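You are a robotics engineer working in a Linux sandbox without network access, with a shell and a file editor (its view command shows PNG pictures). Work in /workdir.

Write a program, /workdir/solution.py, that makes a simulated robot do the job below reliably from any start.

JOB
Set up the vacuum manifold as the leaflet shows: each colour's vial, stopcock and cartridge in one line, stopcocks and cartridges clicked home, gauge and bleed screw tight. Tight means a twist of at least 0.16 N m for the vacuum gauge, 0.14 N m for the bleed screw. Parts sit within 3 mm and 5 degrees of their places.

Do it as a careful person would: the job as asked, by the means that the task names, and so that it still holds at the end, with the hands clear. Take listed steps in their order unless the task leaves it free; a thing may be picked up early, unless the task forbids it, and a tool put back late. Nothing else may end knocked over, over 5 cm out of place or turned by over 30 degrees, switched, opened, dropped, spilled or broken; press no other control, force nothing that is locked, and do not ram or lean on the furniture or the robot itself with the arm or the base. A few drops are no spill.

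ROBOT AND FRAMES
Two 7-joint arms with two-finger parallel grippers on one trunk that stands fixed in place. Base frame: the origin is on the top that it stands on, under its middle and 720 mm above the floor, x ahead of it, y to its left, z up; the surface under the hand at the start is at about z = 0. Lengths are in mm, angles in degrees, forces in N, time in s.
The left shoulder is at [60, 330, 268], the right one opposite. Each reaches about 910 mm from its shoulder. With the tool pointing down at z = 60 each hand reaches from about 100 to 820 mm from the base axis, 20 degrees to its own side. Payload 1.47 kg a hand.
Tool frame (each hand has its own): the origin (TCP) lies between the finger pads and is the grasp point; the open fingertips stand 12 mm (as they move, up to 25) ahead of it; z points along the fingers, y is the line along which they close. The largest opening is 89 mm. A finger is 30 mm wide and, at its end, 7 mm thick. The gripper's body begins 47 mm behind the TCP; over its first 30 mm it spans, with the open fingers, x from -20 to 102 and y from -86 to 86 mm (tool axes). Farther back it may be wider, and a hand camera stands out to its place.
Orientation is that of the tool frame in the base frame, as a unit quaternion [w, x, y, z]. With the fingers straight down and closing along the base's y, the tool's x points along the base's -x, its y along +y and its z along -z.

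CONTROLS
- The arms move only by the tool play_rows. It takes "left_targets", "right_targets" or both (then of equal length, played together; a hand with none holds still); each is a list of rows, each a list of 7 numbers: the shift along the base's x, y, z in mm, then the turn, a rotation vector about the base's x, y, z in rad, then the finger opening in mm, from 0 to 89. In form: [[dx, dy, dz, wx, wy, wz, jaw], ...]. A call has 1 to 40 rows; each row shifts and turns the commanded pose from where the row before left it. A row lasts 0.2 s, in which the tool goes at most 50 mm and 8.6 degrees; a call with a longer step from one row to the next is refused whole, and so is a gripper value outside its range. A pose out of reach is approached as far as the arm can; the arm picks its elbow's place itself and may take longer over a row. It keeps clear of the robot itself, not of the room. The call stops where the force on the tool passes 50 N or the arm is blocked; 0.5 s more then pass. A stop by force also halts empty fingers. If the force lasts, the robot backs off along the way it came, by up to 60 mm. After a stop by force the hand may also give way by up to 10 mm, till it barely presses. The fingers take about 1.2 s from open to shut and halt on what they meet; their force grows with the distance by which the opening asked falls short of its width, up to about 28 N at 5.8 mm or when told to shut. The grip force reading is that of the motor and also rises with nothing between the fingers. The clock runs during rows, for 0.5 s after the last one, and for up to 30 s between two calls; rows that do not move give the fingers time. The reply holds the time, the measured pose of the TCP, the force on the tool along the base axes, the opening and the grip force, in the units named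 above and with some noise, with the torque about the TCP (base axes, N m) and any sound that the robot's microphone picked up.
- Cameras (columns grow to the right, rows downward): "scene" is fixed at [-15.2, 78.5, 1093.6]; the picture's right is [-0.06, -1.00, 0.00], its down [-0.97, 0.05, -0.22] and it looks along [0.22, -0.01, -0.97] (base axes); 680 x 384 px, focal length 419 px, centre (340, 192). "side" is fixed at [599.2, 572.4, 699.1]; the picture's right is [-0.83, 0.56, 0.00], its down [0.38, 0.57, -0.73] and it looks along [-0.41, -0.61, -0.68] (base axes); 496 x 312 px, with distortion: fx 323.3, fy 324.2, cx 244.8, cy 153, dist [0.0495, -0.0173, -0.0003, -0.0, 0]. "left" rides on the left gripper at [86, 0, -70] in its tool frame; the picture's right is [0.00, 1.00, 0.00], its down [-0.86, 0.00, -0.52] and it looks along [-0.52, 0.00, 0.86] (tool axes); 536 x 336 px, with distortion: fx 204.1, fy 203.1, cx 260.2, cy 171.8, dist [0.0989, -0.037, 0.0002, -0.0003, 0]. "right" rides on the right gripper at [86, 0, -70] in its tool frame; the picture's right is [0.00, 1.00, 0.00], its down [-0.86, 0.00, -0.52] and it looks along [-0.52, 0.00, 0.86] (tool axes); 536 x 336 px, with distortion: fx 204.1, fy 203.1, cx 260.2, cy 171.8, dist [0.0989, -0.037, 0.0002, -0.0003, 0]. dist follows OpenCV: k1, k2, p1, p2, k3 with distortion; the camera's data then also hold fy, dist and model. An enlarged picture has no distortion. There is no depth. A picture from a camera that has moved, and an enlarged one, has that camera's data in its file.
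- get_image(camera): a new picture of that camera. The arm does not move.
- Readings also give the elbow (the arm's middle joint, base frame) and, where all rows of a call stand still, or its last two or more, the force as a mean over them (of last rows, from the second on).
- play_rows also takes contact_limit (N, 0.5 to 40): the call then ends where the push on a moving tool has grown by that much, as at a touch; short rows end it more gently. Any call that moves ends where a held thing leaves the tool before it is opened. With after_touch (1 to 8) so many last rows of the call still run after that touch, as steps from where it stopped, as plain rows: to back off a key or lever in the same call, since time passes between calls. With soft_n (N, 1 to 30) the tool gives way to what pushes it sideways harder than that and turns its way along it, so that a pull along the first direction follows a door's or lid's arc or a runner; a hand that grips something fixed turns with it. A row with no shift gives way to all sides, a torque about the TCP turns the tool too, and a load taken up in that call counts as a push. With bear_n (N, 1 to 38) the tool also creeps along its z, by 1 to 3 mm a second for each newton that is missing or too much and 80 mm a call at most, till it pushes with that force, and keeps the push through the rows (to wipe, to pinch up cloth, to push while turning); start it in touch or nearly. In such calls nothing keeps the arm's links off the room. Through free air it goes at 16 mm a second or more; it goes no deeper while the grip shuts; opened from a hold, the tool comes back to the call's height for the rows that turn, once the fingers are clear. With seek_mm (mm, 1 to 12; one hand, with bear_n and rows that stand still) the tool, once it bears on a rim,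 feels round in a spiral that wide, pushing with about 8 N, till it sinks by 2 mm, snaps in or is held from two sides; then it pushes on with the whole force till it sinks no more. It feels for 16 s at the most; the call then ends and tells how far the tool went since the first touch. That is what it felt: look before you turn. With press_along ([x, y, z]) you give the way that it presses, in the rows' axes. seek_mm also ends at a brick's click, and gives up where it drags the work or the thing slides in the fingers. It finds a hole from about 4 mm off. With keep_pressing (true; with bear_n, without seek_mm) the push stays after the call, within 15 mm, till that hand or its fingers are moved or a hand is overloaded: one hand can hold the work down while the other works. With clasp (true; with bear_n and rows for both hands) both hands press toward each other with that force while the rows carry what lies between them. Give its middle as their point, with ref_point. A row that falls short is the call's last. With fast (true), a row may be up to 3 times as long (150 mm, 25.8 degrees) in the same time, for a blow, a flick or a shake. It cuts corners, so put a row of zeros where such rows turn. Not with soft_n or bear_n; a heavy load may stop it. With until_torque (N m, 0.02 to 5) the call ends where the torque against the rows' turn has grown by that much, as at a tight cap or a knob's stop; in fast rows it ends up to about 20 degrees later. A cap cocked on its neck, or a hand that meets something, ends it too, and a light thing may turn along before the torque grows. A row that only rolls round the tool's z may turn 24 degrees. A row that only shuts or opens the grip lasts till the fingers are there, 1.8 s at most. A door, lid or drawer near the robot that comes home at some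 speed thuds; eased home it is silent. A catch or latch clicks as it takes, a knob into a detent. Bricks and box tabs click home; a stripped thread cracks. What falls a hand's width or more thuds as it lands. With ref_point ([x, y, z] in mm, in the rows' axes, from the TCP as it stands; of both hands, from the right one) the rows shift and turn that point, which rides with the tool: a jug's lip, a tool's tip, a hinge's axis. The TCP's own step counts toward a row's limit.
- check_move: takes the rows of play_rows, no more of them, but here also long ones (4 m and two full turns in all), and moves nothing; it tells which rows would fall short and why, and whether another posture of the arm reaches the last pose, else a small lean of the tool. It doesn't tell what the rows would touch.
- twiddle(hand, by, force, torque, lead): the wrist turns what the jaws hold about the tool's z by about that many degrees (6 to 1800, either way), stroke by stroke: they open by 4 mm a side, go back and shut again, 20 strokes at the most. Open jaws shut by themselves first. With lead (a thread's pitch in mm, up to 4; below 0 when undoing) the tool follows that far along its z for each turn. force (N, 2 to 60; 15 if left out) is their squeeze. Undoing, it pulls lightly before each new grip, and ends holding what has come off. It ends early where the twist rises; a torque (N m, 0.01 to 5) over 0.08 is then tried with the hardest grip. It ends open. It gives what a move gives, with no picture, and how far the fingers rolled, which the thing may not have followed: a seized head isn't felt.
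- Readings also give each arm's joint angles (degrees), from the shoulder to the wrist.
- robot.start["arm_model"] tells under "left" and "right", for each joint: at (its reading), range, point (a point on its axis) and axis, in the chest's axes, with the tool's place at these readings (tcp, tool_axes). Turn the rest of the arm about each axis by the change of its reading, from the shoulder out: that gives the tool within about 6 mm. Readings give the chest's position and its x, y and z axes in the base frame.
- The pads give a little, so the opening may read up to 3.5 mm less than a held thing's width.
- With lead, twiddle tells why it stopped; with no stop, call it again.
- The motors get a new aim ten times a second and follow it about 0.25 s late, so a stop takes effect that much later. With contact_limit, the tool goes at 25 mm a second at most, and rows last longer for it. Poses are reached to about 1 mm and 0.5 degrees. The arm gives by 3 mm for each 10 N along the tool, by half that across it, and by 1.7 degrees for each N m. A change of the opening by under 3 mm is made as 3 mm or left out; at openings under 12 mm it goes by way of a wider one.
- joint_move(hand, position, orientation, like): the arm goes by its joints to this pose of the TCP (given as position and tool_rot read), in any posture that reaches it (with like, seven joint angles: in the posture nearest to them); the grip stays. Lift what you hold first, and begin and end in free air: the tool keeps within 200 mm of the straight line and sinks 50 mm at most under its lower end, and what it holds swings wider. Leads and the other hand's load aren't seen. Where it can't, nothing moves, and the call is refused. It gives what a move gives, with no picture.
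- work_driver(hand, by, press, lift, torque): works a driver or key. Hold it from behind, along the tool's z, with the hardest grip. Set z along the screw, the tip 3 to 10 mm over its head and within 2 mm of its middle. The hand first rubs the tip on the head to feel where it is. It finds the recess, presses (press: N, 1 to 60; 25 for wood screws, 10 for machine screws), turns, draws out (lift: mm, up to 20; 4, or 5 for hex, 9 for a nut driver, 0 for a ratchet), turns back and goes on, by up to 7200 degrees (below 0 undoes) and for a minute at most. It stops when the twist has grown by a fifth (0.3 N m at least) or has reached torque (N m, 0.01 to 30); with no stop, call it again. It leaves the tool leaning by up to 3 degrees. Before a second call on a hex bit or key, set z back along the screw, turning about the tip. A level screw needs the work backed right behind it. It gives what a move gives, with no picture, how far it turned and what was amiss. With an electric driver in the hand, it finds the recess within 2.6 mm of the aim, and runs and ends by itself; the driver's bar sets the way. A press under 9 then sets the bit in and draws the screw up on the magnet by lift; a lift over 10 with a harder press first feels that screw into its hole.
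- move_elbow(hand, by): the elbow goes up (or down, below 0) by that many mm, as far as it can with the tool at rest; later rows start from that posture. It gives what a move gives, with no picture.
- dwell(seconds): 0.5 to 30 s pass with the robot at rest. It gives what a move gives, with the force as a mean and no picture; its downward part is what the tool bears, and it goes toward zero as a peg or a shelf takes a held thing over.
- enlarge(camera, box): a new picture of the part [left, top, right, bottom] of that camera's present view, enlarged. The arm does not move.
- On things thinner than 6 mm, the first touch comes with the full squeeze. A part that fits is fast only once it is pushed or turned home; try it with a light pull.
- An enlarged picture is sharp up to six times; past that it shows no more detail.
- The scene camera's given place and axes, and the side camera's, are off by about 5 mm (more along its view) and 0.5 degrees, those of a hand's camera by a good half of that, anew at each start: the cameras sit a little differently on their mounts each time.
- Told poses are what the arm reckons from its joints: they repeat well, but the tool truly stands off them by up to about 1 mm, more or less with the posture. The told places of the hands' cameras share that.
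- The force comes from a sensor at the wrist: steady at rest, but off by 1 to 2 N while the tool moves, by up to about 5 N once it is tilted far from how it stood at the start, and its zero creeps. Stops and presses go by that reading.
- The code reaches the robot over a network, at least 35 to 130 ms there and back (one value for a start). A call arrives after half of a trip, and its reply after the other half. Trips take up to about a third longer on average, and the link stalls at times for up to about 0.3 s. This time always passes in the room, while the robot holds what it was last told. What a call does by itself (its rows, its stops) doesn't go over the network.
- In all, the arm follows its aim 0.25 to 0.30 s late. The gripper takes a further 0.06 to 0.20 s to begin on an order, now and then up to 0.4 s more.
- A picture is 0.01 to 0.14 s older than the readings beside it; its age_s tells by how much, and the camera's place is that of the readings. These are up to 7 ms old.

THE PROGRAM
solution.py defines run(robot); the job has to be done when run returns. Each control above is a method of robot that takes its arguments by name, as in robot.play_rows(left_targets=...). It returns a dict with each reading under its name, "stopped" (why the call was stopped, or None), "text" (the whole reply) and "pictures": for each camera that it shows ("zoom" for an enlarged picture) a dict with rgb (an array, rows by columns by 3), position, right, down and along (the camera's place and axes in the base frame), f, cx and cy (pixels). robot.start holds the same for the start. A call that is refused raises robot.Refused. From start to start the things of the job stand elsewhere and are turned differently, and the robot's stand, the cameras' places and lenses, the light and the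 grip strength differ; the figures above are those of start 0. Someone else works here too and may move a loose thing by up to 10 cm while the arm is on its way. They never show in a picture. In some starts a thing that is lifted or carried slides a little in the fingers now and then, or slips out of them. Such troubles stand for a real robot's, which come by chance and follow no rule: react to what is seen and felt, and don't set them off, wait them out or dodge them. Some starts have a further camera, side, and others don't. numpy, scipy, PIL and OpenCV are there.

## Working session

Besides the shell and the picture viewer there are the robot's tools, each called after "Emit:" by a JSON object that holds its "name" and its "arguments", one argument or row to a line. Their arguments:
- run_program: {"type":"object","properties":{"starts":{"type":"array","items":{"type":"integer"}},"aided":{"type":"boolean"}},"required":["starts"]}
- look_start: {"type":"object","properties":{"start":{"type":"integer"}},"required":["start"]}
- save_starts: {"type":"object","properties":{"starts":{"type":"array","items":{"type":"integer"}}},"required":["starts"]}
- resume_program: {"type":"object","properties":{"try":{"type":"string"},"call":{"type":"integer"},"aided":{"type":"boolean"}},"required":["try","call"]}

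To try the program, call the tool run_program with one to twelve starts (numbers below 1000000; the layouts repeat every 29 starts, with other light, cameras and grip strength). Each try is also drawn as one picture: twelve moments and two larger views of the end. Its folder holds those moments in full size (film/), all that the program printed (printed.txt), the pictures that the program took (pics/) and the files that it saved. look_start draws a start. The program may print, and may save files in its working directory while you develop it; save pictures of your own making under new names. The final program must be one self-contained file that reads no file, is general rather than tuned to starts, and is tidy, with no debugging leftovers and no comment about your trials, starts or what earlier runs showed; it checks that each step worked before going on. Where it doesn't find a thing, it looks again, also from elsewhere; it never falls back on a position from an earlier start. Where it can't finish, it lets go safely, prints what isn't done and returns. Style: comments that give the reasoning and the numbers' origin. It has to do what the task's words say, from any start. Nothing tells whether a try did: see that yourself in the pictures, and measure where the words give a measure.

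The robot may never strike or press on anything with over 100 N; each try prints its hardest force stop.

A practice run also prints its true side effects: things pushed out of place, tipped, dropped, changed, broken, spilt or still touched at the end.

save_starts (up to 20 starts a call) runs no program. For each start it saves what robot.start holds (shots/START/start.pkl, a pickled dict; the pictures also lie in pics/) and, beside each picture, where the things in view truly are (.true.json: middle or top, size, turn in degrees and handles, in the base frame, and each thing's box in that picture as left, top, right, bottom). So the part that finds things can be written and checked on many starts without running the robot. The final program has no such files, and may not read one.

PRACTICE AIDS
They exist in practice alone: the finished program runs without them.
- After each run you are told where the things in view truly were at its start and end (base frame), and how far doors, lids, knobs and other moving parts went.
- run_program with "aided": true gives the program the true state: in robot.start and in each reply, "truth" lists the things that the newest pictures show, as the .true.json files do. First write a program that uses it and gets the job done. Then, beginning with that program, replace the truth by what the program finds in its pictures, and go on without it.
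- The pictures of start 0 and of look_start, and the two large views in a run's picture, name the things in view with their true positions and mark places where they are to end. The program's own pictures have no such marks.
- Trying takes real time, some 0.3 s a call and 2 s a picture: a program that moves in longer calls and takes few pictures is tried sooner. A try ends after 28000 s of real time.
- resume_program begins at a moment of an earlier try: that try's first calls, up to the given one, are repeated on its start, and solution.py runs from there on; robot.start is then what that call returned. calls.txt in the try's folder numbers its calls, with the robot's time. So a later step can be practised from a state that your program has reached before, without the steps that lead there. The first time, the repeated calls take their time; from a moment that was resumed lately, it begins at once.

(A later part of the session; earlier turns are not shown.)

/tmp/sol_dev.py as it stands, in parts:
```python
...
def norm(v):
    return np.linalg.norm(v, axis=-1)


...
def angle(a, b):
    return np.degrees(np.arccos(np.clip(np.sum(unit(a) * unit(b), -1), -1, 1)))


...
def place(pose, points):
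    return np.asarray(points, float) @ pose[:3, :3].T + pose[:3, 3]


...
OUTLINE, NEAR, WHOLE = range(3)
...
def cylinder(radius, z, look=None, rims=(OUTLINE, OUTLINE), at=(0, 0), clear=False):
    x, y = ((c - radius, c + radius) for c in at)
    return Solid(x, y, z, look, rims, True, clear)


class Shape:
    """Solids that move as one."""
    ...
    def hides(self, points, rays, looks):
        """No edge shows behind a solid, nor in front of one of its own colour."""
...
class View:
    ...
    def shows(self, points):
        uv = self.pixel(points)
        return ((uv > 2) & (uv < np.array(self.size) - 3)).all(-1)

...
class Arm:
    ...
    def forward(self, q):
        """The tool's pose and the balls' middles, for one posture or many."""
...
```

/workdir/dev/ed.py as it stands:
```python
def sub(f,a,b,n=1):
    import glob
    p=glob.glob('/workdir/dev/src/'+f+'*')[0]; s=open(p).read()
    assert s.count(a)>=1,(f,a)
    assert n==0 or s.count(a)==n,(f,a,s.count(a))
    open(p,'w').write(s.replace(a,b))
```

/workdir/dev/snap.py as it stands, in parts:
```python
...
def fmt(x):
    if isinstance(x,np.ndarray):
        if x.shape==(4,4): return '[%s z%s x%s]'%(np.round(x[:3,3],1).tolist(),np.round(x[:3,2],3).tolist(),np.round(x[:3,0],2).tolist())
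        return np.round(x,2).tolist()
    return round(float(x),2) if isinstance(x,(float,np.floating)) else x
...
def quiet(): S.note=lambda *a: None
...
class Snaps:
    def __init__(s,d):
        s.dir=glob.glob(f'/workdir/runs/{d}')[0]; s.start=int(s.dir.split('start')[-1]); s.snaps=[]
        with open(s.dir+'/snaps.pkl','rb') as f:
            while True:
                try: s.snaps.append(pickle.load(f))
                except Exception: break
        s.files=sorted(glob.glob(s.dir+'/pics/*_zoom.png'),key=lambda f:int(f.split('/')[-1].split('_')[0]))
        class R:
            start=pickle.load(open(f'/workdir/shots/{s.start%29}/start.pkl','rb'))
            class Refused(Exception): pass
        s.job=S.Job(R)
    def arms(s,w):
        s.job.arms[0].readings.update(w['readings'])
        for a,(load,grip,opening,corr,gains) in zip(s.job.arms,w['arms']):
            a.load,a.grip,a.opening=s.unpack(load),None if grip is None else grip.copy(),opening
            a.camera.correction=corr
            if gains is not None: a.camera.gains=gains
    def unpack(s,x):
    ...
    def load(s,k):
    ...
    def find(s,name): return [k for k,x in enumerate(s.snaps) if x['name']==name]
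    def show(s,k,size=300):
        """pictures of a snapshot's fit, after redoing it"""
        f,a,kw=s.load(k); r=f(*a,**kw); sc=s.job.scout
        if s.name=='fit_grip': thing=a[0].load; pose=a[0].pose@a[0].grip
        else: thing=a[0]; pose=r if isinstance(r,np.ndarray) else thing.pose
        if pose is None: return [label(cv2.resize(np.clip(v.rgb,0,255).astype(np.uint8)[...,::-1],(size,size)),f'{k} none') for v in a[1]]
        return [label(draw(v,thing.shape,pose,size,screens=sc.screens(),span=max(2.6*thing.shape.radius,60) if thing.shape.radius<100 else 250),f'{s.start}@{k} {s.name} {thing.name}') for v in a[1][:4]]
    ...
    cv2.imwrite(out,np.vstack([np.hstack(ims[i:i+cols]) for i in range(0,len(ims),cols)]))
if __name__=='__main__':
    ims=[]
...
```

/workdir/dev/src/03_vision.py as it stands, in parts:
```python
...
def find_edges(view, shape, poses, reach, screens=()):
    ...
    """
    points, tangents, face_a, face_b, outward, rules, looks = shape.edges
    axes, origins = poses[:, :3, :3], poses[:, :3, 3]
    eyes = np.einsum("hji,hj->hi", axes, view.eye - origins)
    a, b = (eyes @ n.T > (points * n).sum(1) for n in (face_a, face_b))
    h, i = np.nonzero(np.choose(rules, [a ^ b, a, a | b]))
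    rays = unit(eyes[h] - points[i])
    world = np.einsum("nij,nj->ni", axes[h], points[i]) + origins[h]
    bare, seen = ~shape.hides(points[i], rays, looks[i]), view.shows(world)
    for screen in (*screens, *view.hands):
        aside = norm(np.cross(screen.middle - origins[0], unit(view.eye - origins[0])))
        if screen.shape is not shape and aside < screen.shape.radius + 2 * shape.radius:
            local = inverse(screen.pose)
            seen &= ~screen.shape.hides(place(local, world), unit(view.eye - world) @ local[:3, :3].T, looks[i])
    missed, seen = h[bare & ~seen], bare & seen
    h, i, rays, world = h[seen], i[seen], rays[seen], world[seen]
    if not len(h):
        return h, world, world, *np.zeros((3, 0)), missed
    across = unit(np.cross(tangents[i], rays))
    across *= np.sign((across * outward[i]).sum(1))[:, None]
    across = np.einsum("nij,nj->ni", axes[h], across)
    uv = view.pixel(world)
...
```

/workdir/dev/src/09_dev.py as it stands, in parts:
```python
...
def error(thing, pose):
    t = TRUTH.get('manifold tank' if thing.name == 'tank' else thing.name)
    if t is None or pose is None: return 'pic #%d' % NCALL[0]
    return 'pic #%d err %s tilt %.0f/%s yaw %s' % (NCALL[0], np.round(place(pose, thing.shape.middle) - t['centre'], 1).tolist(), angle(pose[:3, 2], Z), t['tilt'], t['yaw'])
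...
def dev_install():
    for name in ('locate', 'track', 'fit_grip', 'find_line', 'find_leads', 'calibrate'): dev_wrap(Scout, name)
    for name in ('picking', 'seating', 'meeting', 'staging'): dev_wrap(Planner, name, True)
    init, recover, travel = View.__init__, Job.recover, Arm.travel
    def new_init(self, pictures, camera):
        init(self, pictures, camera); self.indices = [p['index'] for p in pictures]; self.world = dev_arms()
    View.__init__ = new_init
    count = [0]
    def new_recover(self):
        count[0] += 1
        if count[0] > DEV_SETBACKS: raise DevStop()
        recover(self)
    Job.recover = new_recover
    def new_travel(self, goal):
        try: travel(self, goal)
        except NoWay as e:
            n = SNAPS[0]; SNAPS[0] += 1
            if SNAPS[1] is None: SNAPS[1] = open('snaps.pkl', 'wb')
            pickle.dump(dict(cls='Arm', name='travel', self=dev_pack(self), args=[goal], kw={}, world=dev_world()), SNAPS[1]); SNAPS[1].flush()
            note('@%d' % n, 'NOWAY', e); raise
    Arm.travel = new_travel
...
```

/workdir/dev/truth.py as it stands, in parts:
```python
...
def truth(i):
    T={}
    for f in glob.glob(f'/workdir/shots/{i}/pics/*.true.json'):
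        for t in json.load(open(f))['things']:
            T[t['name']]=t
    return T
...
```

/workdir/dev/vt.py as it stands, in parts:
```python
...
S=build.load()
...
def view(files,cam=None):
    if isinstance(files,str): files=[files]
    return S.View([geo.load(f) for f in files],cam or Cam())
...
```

```bash
cd /workdir/dev && cat > noway2.py <<'E'
from snap import *
quiet()
def meas(arm,q):
    tool,balls=arm.forward(q); sh=arm.other.shoulder
    def col(p): return np.hypot(S.norm((p-sh)[...,:2]),np.maximum(p[...,2]-300,0))
    seg=S.place(tool,np.outer(np.arange(0,251,50),-S.Z))
    return col(seg).round(),col(S.place(tool,S.CAMERA_PLACE)).round(),col(balls[6:9]).round()
ok=[]
for d in sys.argv[1:]:
    R=Snaps(d)
    for k in R.find('travel'):
        f,a,kw=R.load(k); arm=f.__self__
        m=meas(arm,a[0])
        if min(m[0].min(),m[1],m[2].min())<230: print('refused',d,k,*m,arm.gap)
    for k,sn in enumerate(R.snaps):
        ws=[sn['world']]+[v[3] for x in sn['args'] if isinstance(x,list) for v in x if isinstance(v,tuple) and v[0]=='@view']
        for w in ws:
            R.arms(w)
            for arm in R.job.arms:
                m=meas(arm,arm.joints); ok.append((min(m[0].min(),m[1]+25,m[2].min()),d,str(m),arm.gap))
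for o in sorted(set(ok))[:10]: print(o)
E
python noway2.py 017_start{0,1,2,4,6}
```

```text
refused 017_start0 24 [301. 286. 276. 274. 281. 297.] 204.0 [512. 438. 365.] 88.8
refused 017_start1 2 [186. 186. 186. 188. 202. 226.] 268.0 [383. 319. 259.] 88.8
refused 017_start1 3 [235. 218. 201. 184. 172. 174.] 286.0 [330. 267. 212.] 88.8
refused 017_start1 4 [186. 186. 186. 188. 202. 226.] 268.0 [383. 319. 259.] 88.8
refused 017_start2 2 [184. 184. 184. 186. 200. 224.] 266.0 [383. 318. 258.] 88.8
refused 017_start2 3 [233. 215. 198. 181. 169. 172.] 284.0 [330. 267. 211.] 88.8
refused 017_start2 4 [184. 184. 184. 186. 200. 224.] 266.0 [383. 318. 258.] 88.8
refused 017_start2 67 [192. 192. 192. 193. 205. 227.] 267.0 [377. 314. 257.] 23.5
refused 017_start2 75 [201. 191. 180. 170. 160. 158.] 270.0 [237. 185. 153.] 30.4
refused 017_start6 9 [199. 199. 199. 199. 206. 224.] 144.0 [308. 259. 224.] 30.9
(np.float64(159.0), '017_start2', '(array([197., 197., 197., 204., 223., 251.]), np.float64(134.0), array([378., 320., 270.]))', 23.5)
(np.float64(165.0), '017_start2', '(array([198., 198., 208., 229., 258., 293.]), np.float64(140.0), array([405., 352., 309.]))', 30.4)
(np.float64(199.0), '017_start6', '(array([200., 199., 199., 199., 206., 225.]), np.float64(269.0), array([306., 257., 223.]))', 30.9)
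(np.float64(200.0), '017_start6', '(array([200., 200., 200., 200., 205., 221.]), np.float64(270.0), array([301., 252., 219.]))', 15.9)
(np.float64(201.0), '017_start0', '(array([201., 201., 201., 201., 208., 226.]), np.float64(206.0), array([323., 271., 232.]))', 30.4)
(np.float64(202.0), '017_start0', '(array([202., 202., 202., 202., 206., 223.]), np.float64(207.0), array([320., 268., 229.]))', 16.0)
(np.float64(207.0), '017_start1', '(array([278., 260., 242., 224., 210., 207.]), np.float64(331.0), array([387., 323., 264.]))', 88.8)
(np.float64(207.0), '017_start2', '(array([277., 259., 241., 223., 209., 207.]), np.float64(330.0), array([393., 327., 266.]))', 88.8)
(np.float64(219.0), '017_start1', '(array([219., 219., 219., 226., 243., 269.]), np.float64(269.0), array([406., 346., 293.]))', 30.0)
(np.float64(228.0), '017_start2', '(array([282., 282., 282., 285., 296., 316.]), np.float64(203.0), array([392., 349., 318.]))', 15.1)
```

```bash
cd /workdir/dev && python - <<'E'
from ed import sub
sub('03','''    bare, seen = ~shape.hides(points[i], rays, looks[i]), view.shows(world)
''','''    colours = np.where(rules[i] == NEAR, -1, looks[i])      # a band's end shows against any background
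    bare, seen = ~shape.hides(points[i], rays, colours), view.shows(world)
''')
sub('03','''@ local[:3, :3].T, looks[i])''','''@ local[:3, :3].T, colours)''')
E
python vcal.py 2>&1 | cut -c1-100 | tail -28
```

```text
0 22 blue right [ 1.2 -0.3  0.2] [43.4 69.1  8.2  nan 67.6  8. ]
0 34 green left [ 0.2 -0.5 -0.2] [43.4 69.1  8.4 43.4 69.2  7.5]
0 42 red left [ 0.2 -0.2  1.6] [44.8 70.8  8.8 43.1 69.   9.3]
0 53 green left [1.8 0.7 2.7] [47.6 72.8  7.7  nan 69.   nan]
1 15 yellow left [0.6 0.3 0.3] [44.1 70.4  8.5 42.8 69.2  9. ]
1 24 blue left [ 0.1 -0.8 -0.2] [43.3 69.7  8.7 43.5 69.8  8.4]
1 33 red left [0.7 0.5 0. ] [44.1 70.4  8.4 43.5 69.8  8.5]
1 41 green left [-0.3 -0.5  0.3] [43.2 69.5  8.3 43.4 69.5  8.6]
1 50 yellow left [ 1.8 -0.4  2.7] [47.6 72.9  8.2  nan 69.   8.3]
1 60 blue left [ 1.2 -0.6  2.9] [47.8 73.3  8.4 44.8 70.   7.9]
1 78 green left [-2.  -0.3  3.5] [43.3 70.1  8.4 42.9 69.2  8.1]
2 16 green left [ 0.3 -0.5 -0.2] [42.8 69.   8.4 42.4 68.8  8.3]
2 25 red left [0.9 0.1 0.2] [43.8 70.   8.5  nan 68.8  8.6]
2 34 yellow left [0.3 0.5 0.5] [43.2 69.2  8.6 42.5 68.7  8.2]
2 42 blue left [-0.3  0.4  0.1] [44.1 70.3  8.4 44.4 70.4  nan]
2 54 yellow right [1.2 0.  3.2] [47.8 73.   8.4  nan 69.2  9. ]
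4 12 yellow right [ 1.4  0.3 -0.1] [44.5 70.   9.1  nan 68.2  9.1]
4 21 green left [-0.5 -0.2  0.1] [43.1 69.   9.  43.8 69.4  8.3]
4 30 red left [ 1.1  0.1 -0.3] [44.2 69.8  8.7  nan 69.1  8.9]
4 38 blue left [ 0.3 -0.1 -0. ] [43.6 69.4  8.7 43.1 68.7  8.9]
6 21 yellow right [2.8 0.1 0.4] [47.  72.1  7.7  nan 68.7  7.8]
6 32 blue right [ 1.  -0.2  0.2] [44.  69.9  8.7  nan 68.   8.5]
6 41 red left [-0.  -0.9  0.4] [42.9 68.9  8.6 42.6 68.5  7.9]
6 49 green left [ 0.5 -0.2 -0.4] [44.4 70.1  8.2 44.1 70.   nan]
[44.03703093 69.96935948  8.44076441 43.42676729 69.04687352  8.38788773] [1.65246339 1.37518086 0.3
```

```bash
cd /workdir/dev && python - <<'E'
from ed import sub
sub('02','''            shape = Shape(cylinder(7.8, (0, 34), clear=True),
                          cylinder(7.9, (34, 43), "any", (None, None), clear=True),
                          cylinder(8.3, (43.2, 68), colour, (OUTLINE, NEAR)),
''','''            shape = Shape(cylinder(7.8, (0, 20), clear=True),
                          cylinder(7.9, (20, 43), "any", (None, None), clear=True),
                          cylinder(8.3, (43.2, 69.2), colour, (NEAR, NEAR)),
''')
E
cat > evals.py <<'E'
"""evals.py func kinds runs... : redo snapshots with the current source, print errors vs truth"""
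import os; os.environ['OMP_NUM_THREADS']='1'
from snap import *
from multiprocessing import Pool
def one(d):
    R=Snaps(d); out=[]
    for k in R.find(FUNC):
        a=R.snaps[k]['args'][0]
        w=R.snaps[k]['world']
        t=R.unpack(w['arms'][a[1]=='right'][0]) if FUNC=='fit_grip' else R.unpack(a)
        if KINDS!='all' and getattr(t,'kind',t.name) not in KINDS.split(','): continue
        f,args,kw=R.load(k); logs=[]; S.note=lambda *x: logs.append(x)
        r=f(*args,**kw)
        tr=R.truth.get('manifold tank' if t.name=='tank' else t.name)
        pose=args[0].pose@args[0].grip if FUNC=='fit_grip' else (r if FUNC in('locate','find_line') else t.pose)
        sc=[round(float(x),2) for l in logs[-1:] for x in l if isinstance(x,(float,np.floating))][:2]
        e=None if pose is None or tr is None else S.place(pose,t.shape.middle)-tr['centre']
        out.append((R.start,k,t.name,len(args[1]),sc,None if isinstance(r,np.ndarray) else fmt(r),e,None if e is None else (round(float(S.angle(pose[:3,2],S.Z)),1),tr['tilt'])))
    return out
FUNC,KINDS=sys.argv[1:3]
if __name__=='__main__':
    ds=[d.split('/')[-1] for p in sys.argv[3:] if p!='-q' for d in sorted(glob.glob('/workdir/runs/'+p))]
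    rows=sum(Pool(2).map(one,ds),[])
    for r in rows:
        bad=r[6] is None or S.norm(r[6])>2 or abs(r[7][0]-r[7][1])>2.5
        if bad or '-q' not in sys.argv: print(*[fmt(x) if not isinstance(x,np.ndarray) else x.round(1) for x in r],'<<<' if bad else '')
    es=np.array([r[6] for r in rows if r[6] is not None]); print(len(rows),'median |e|',np.median(S.norm(es)).round(2),'90%',np.percentile(S.norm(es),90).round(2),'scores',np.percentile([r[4][0] for r in rows if r[4]],(0,10,50)).round(2))
E
python evals.py fit_grip vial '017*' -q; python evals.py track vial '017*' -q
```

```text
0 12 yellow vial 1 [0.66] 15.53 [-1.9  0.7  0.9] (13.8, 14) <<<
0 13 yellow vial 2 [0.43] 1.44 [ 3.6 -0.3 -0.9] (0.1, 14) <<<
0 58 green vial 1 [0.66] 9.2 [-0.8 -1.   2.9] (7.9, 10) <<<
0 73 yellow vial 2 [0.49] 1.83 [127.5 -80.4 126.1] (43.6, 0) <<<
0 74 yellow vial 3 [0.48] 0.72 [127.5 -80.2 125.8] (43.5, 0) <<<
0 77 yellow vial 2 [0.46] 1.44 [  56.7 -281.1  125.8] (44.6, 0) <<<
0 78 yellow vial 3 [0.45] 0.84 [  56.5 -281.   125.4] (44.5, 0) <<<
1 64 blue vial 1 [0.69] 0.18 [-2.2  0.6 -1.2] (0.3, 9) <<<
1 78 green vial 1 [0.77] 1.34 [-1.9  0.6 -3.5] (2.1, 0) <<<
1 92 blue vial 2 [0.49] 1.12 [   6.5 -147.7  124.8] (45.5, 8) <<<
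1 93 blue vial 3 [0.48] 1.4 [   6.1 -147.5  123.9] (42.8, 8) <<<
1 96 blue vial 2 [0.47] 0.51 [   7.5 -247.1  124.1] (44.5, 8) <<<
1 97 blue vial 3 [0.48] 0.76 [   7.7 -246.9  124. ] (44.0, 8) <<<
1 104 blue vial 2 [0.49] 1.65 [   6.5 -147.5  193.3] (43.9, 8) <<<
1 105 blue vial 3 [0.46] 1.05 [   6.6 -147.2  193.4] (42.9, 8) <<<
2 58 yellow vial 1 [0.67] 9.32 [ 1.1 -0.1  2. ] (7.9, 8) <<<
4 47 red vial 1 [0.78] 26.9 [ 1.1  0.1 -5.3] (22.6, 19) <<<
4 48 red vial 2 [0.62] 28.84 [-0.1  0.1 -3.3] (22.5, 19) <<<
4 51 red vial 1 [0.69] 1.61 [ 1.2 -0.  -2. ] (2.1, 4) <<<
4 68 blue vial 2 [0.47] 1.86 [   6.5 -149.3  125. ] (44.0, 0) <<<
4 69 blue vial 3 [0.47] 1.01 [   6.4 -149.5  124.9] (43.4, 0) <<<
4 72 blue vial 2 [0.47] 0.76 [  6.8 252.  125.4] (44.0, 0) <<<
4 73 blue vial 3 [0.45] 0.35 [  7.1 252.1 125.3] (44.2, 0) <<<
4 80 blue vial 2 [0.46] 1.37 [  7.5  51.7 124.5] (44.1, 0) <<<
4 81 blue vial 3 [0.47] 0.57 [  7.7  51.5 124.4] (43.5, 0) <<<
4 84 blue vial 2 [0.45] 0.63 [   7.4 -147.3  195.3] (44.9, 0) <<<
4 85 blue vial 3 [0.46] 0.45 [   7.2 -147.4  195.2] (44.7, 0) <<<
4 92 blue vial 2 [0.43] 1.54 [  6.8 -49.4 124.8] (44.1, 0) <<<
4 93 blue vial 3 [0.49] 0.52 [  7.5 -49.4 125. ] (44.1, 0) <<<
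6 21 yellow vial 1 [0.58] 7.39 [ 0.2 -0.3  1.4] (7.2, 0) <<<
6 65 red vial 1 [0.62] 23.05 [ 4.6 -0.2 -5.8] (18.6, 16) <<<
6 66 red vial 2 [0.5] 4.73 [-2.9  0.2 -8.3] (2.5, 16) <<<
6 74 green vial 2 [0.4] 5.48 [  4.1 248.6 127.7] (47.9, 0) <<<
6 75 green vial 3 [0.46] 1.25 [  4.5 248.1 127.1] (45.8, 0) <<<
67 median |e| 1.92 90% 276.51 scores [0.4  0.46 0.62]
0 50 green vial 1 [0.59, 2.98] True [-1.4 -1.5 -3. ] (0.0, 1) <<<
0 59 green vial 1 [0.5, 2.94] True [ 2. -1. -1.] (0.0, 10) <<<
0 70 yellow vial 1 [0.77, 1.77] True [103.7 -73.9 -37. ] (90.0, 0) <<<
1 47 yellow vial 1 [0.63, 1.49] True [ 1.6 -0.2 -3. ] (0.0, 0) <<<
1 57 blue vial 1 [0.72, 2.63] True [-2.4 -0.4 -3. ] (0.0, 0) <<<
1 65 blue vial 1 [0.58, 2.99] True [-1.7 -0.5 -1. ] (0.0, 8) <<<
1 75 green vial 1 [0.71, 2.04] True [-2.1  0.3 -3. ] (0.0, 0) <<<
1 89 blue vial 1 [0.75, 1.01] True [  31.1 -363.4  -38. ] (90.0, 8) <<<
1 101 blue vial 1 [0.75, 0.24] True [ 199.5 -350.7  -38. ] (90.0, 8) <<<
2 46 yellow vial 1 [0.33, 2.75] False [-6.2  7.7  4.4] (22.8, 0) <<<
2 51 yellow vial 1 [0.62, 3.9] True [ 2.1 -0.2 -3. ] (0.0, 0) <<<
2 59 yellow vial 1 [0.53, 4.27] True [-3.1 -1.5 -1. ] (0.0, 9) <<<
2 88 yellow vial 1 [0.58, 2.39] True [-2.7 -1.1 -4. ] (0.0, 9) <<<
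4 44 red vial 1 [0.47, 0.64] True [13.2  1.8 -5.6] (19.8, 0) <<<
4 61 blue vial 1 [0.75, 5.26] True [ 76.7 -93.4 -37. ] (90.0, 0) <<<
4 65 blue vial 1 [0.77, 0.34] True [-166.2   80.3  -37. ] (90.0, 0) <<<
4 77 blue vial 1 [0.76, 0.48] True [-163.5   84.8  -37. ] (90.0, 0) <<<
4 89 blue vial 1 [0.76, 0.21] True [-163.3   84.3  -37. ] (90.0, 0) <<<
6 23 yellow vial 1 [0.46, 2.7] True [-2.8 -1.  -0. ] (0.0, 4) <<<
6 57 green vial 1 [0.77, 4.73] True [114.5 -32.9 -37. ] (90.0, 1) <<<
6 60 red vial 1 [0.46, 2.1] True [-6.2  8.6 -5.5] (18.6, 0) <<<
6 71 green vial 1 [0.75, 0.49] True [115.3 -39.7 -37. ] (90.0, 0) <<<
65 median |e| 1.23 90% 127.0 scores [0.33 0.56 0.7 ]
```

```bash
cd /workdir && python dev/snap.py 017_start6:21,18,19,23 017_start0:13,14 017_start2:46 017_start1:16| cut -c1-220; grep -n -B12 "^@21 " runs/017_start6/log.txt | cut -c1-200
```

```text
fit_grip yellow vial 1 0.58 tip,top moved [[-7.07, 0.55, -2.1], [2.01, -0.14, -1.53]] grip [[-6.2, 0.5, 79.8] z[0.123, -0.011, -0.992] x[0.86, 0.51, 0.1]] pic #88 err [0.2, -0.3, 1.4] tilt 7/0 yaw -121.0
track yellow vial 0.63 [[257.3, 303.6, 5.0] z[-0.0, -0.0, 1.0] x[1.0, 0.09, 0.0]] moved 0.64 pic #79 err [0.3, -0.4, -0.0] tilt 0/0 yaw -86.0
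92-@18 track
93-track yellow vial 0.67 [[259.4, 305.0, 5.0] z[-0.0, -0.0, 1.0] x[1.0, 0.09, 0.0]] moved 1.89 pic #79 err [2.4, 1.0, -0.0] tilt 0/0 yaw -86.0
94-   . 139.8 #80 r play_  [259.3, 305.1, 143.4] F [0.8, 0.1, 0.0] gap 30.9 
95-   . 144.1 #81 r play_ {'contact_limit': 4} [258.5, 304.9, 87.0] F [0.3, 0.1, 0.1] gap 30.9 
96-   . 145.5 #82 r play_  [258.5, 304.8, 86.9] F [0.4, 0.3, 0.0] gap 15.9 
97-   . 146.9 #83 r play_  [259.3, 305.0, 142.6] F [0.4, 0.1, -0.3] gap 15.9 
98-@19 seating took 0.0
99-SET yellow vial right [[323.2, -19.4, 89.9] z[0.001, 0.002, -1.0] x[1.0, -0.0, 0.0]] cost 0.0
100-   . 149.2 #84 r joint {'dq': 2.5} [323.0, -19.4, 193.7] F [1.0, 0.4, 0.2] gap 15.9 
101-   . 150.1 #86 r play_  [323.0, -19.3, 193.5] F [0.4, 0.3, 0.0] gap 15.9 
102-@20 track
103-track tank 0.97 [[329.9, -40.7, 0.0] z[-0.0, 0.0, 1.0] x[-0.0, -1.0, 0.0]] moved 0.44 pic #87 err [-0.1, -0.7, 0.0] tilt 0/0 yaw -90.0
104:@21 fit_gripTraceback (most recent call last):
  File "/workdir/dev/snap.py", line 71, in <module>
    for k in ks.split(','): ims+=R.show(int(k))
                                 ~~~~~~^^^^^^^^
  File "/workdir/dev/snap.py", line 63, in show
    return [label(draw(v,thing.shape,pose,size,screens=sc.screens(),span=max(2.6*thing.shape.radius,60) if thing.shape.radius<100 else 250),f'{s.start}@{k} {s.name} {thing.name}') for v in a[1][:4]]
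                                                                                                                                                                                             ~~~~^^^^
TypeError: 'Part' object is not subscriptable
```

View /workdir/view/a.png

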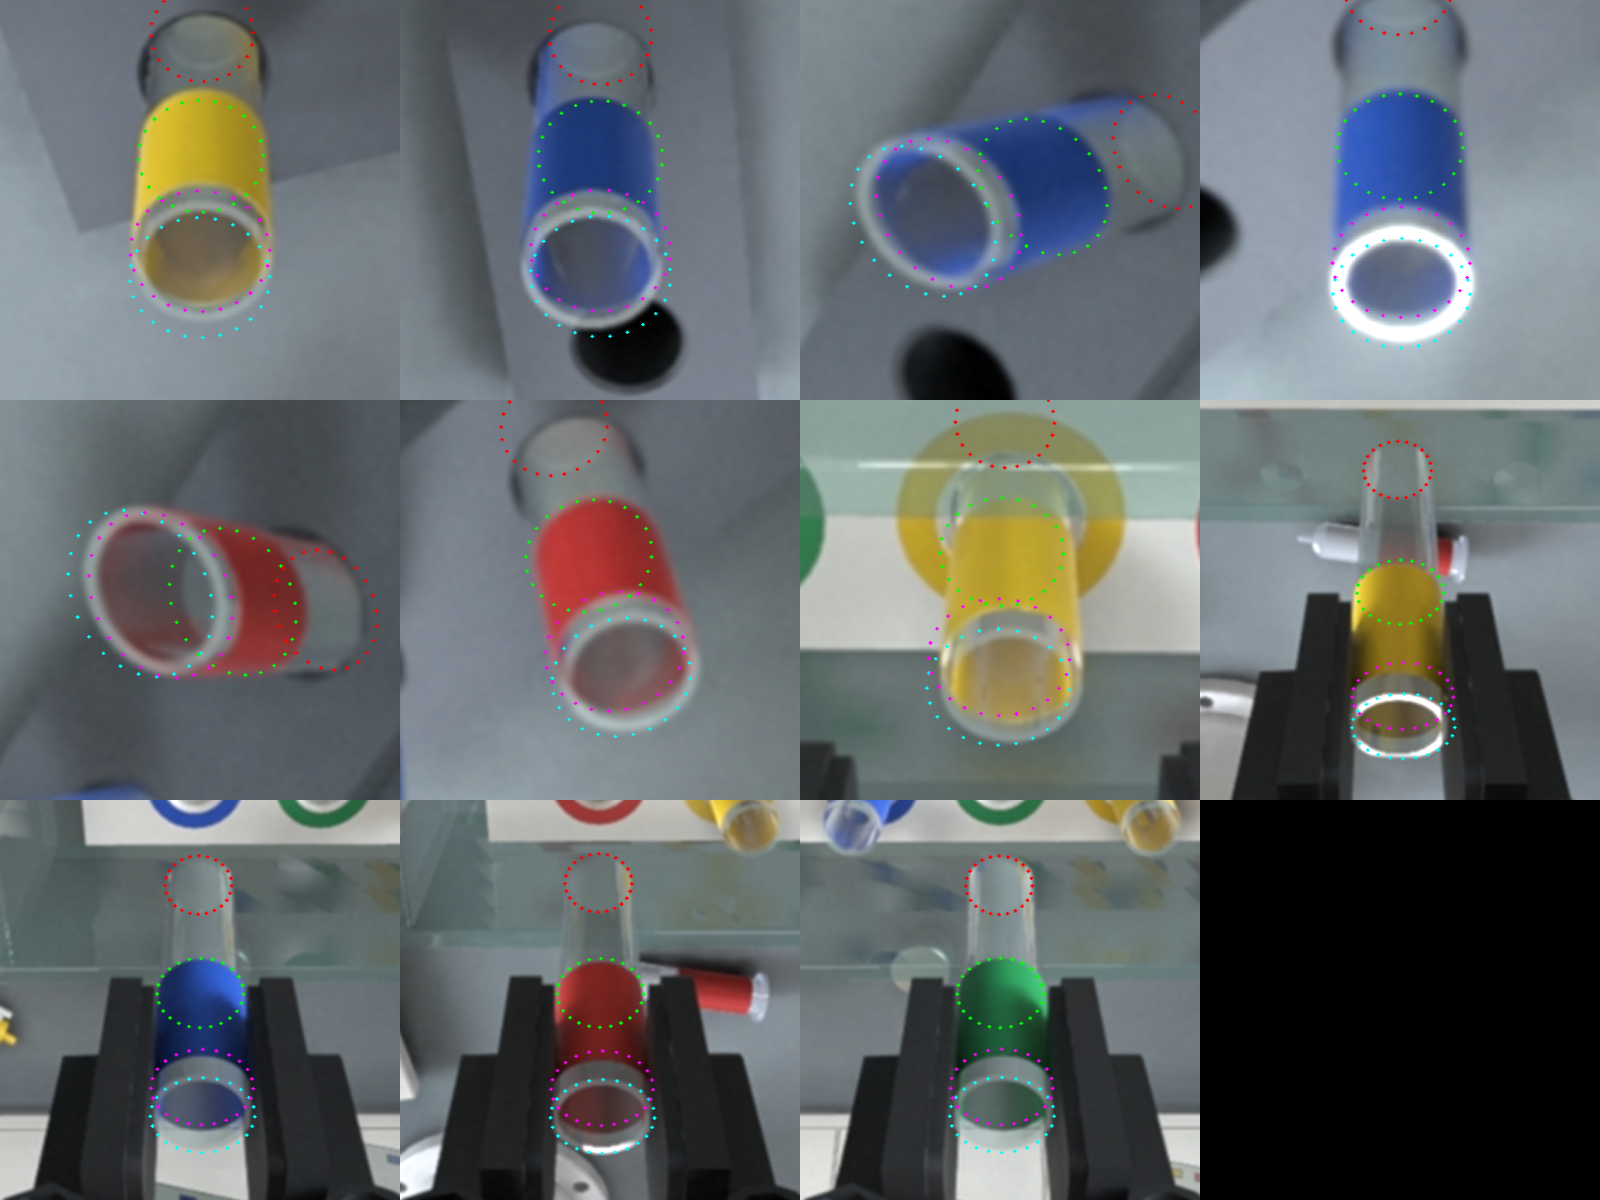

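```bash
cd /workdir && wc -l dev/src/* && ls
```

```text
    81 dev/src/01_base.py
   234 dev/src/02_shapes.py
   203 dev/src/03_vision.py
   433 dev/src/04_robot.py
   495 dev/src/05_scout.py
   303 dev/src/06_plan.py
   276 dev/src/07_job.py
   102 dev/src/09_dev.py
  2127 total
dev
pics
runs
shots
solution.py
start0
view
```

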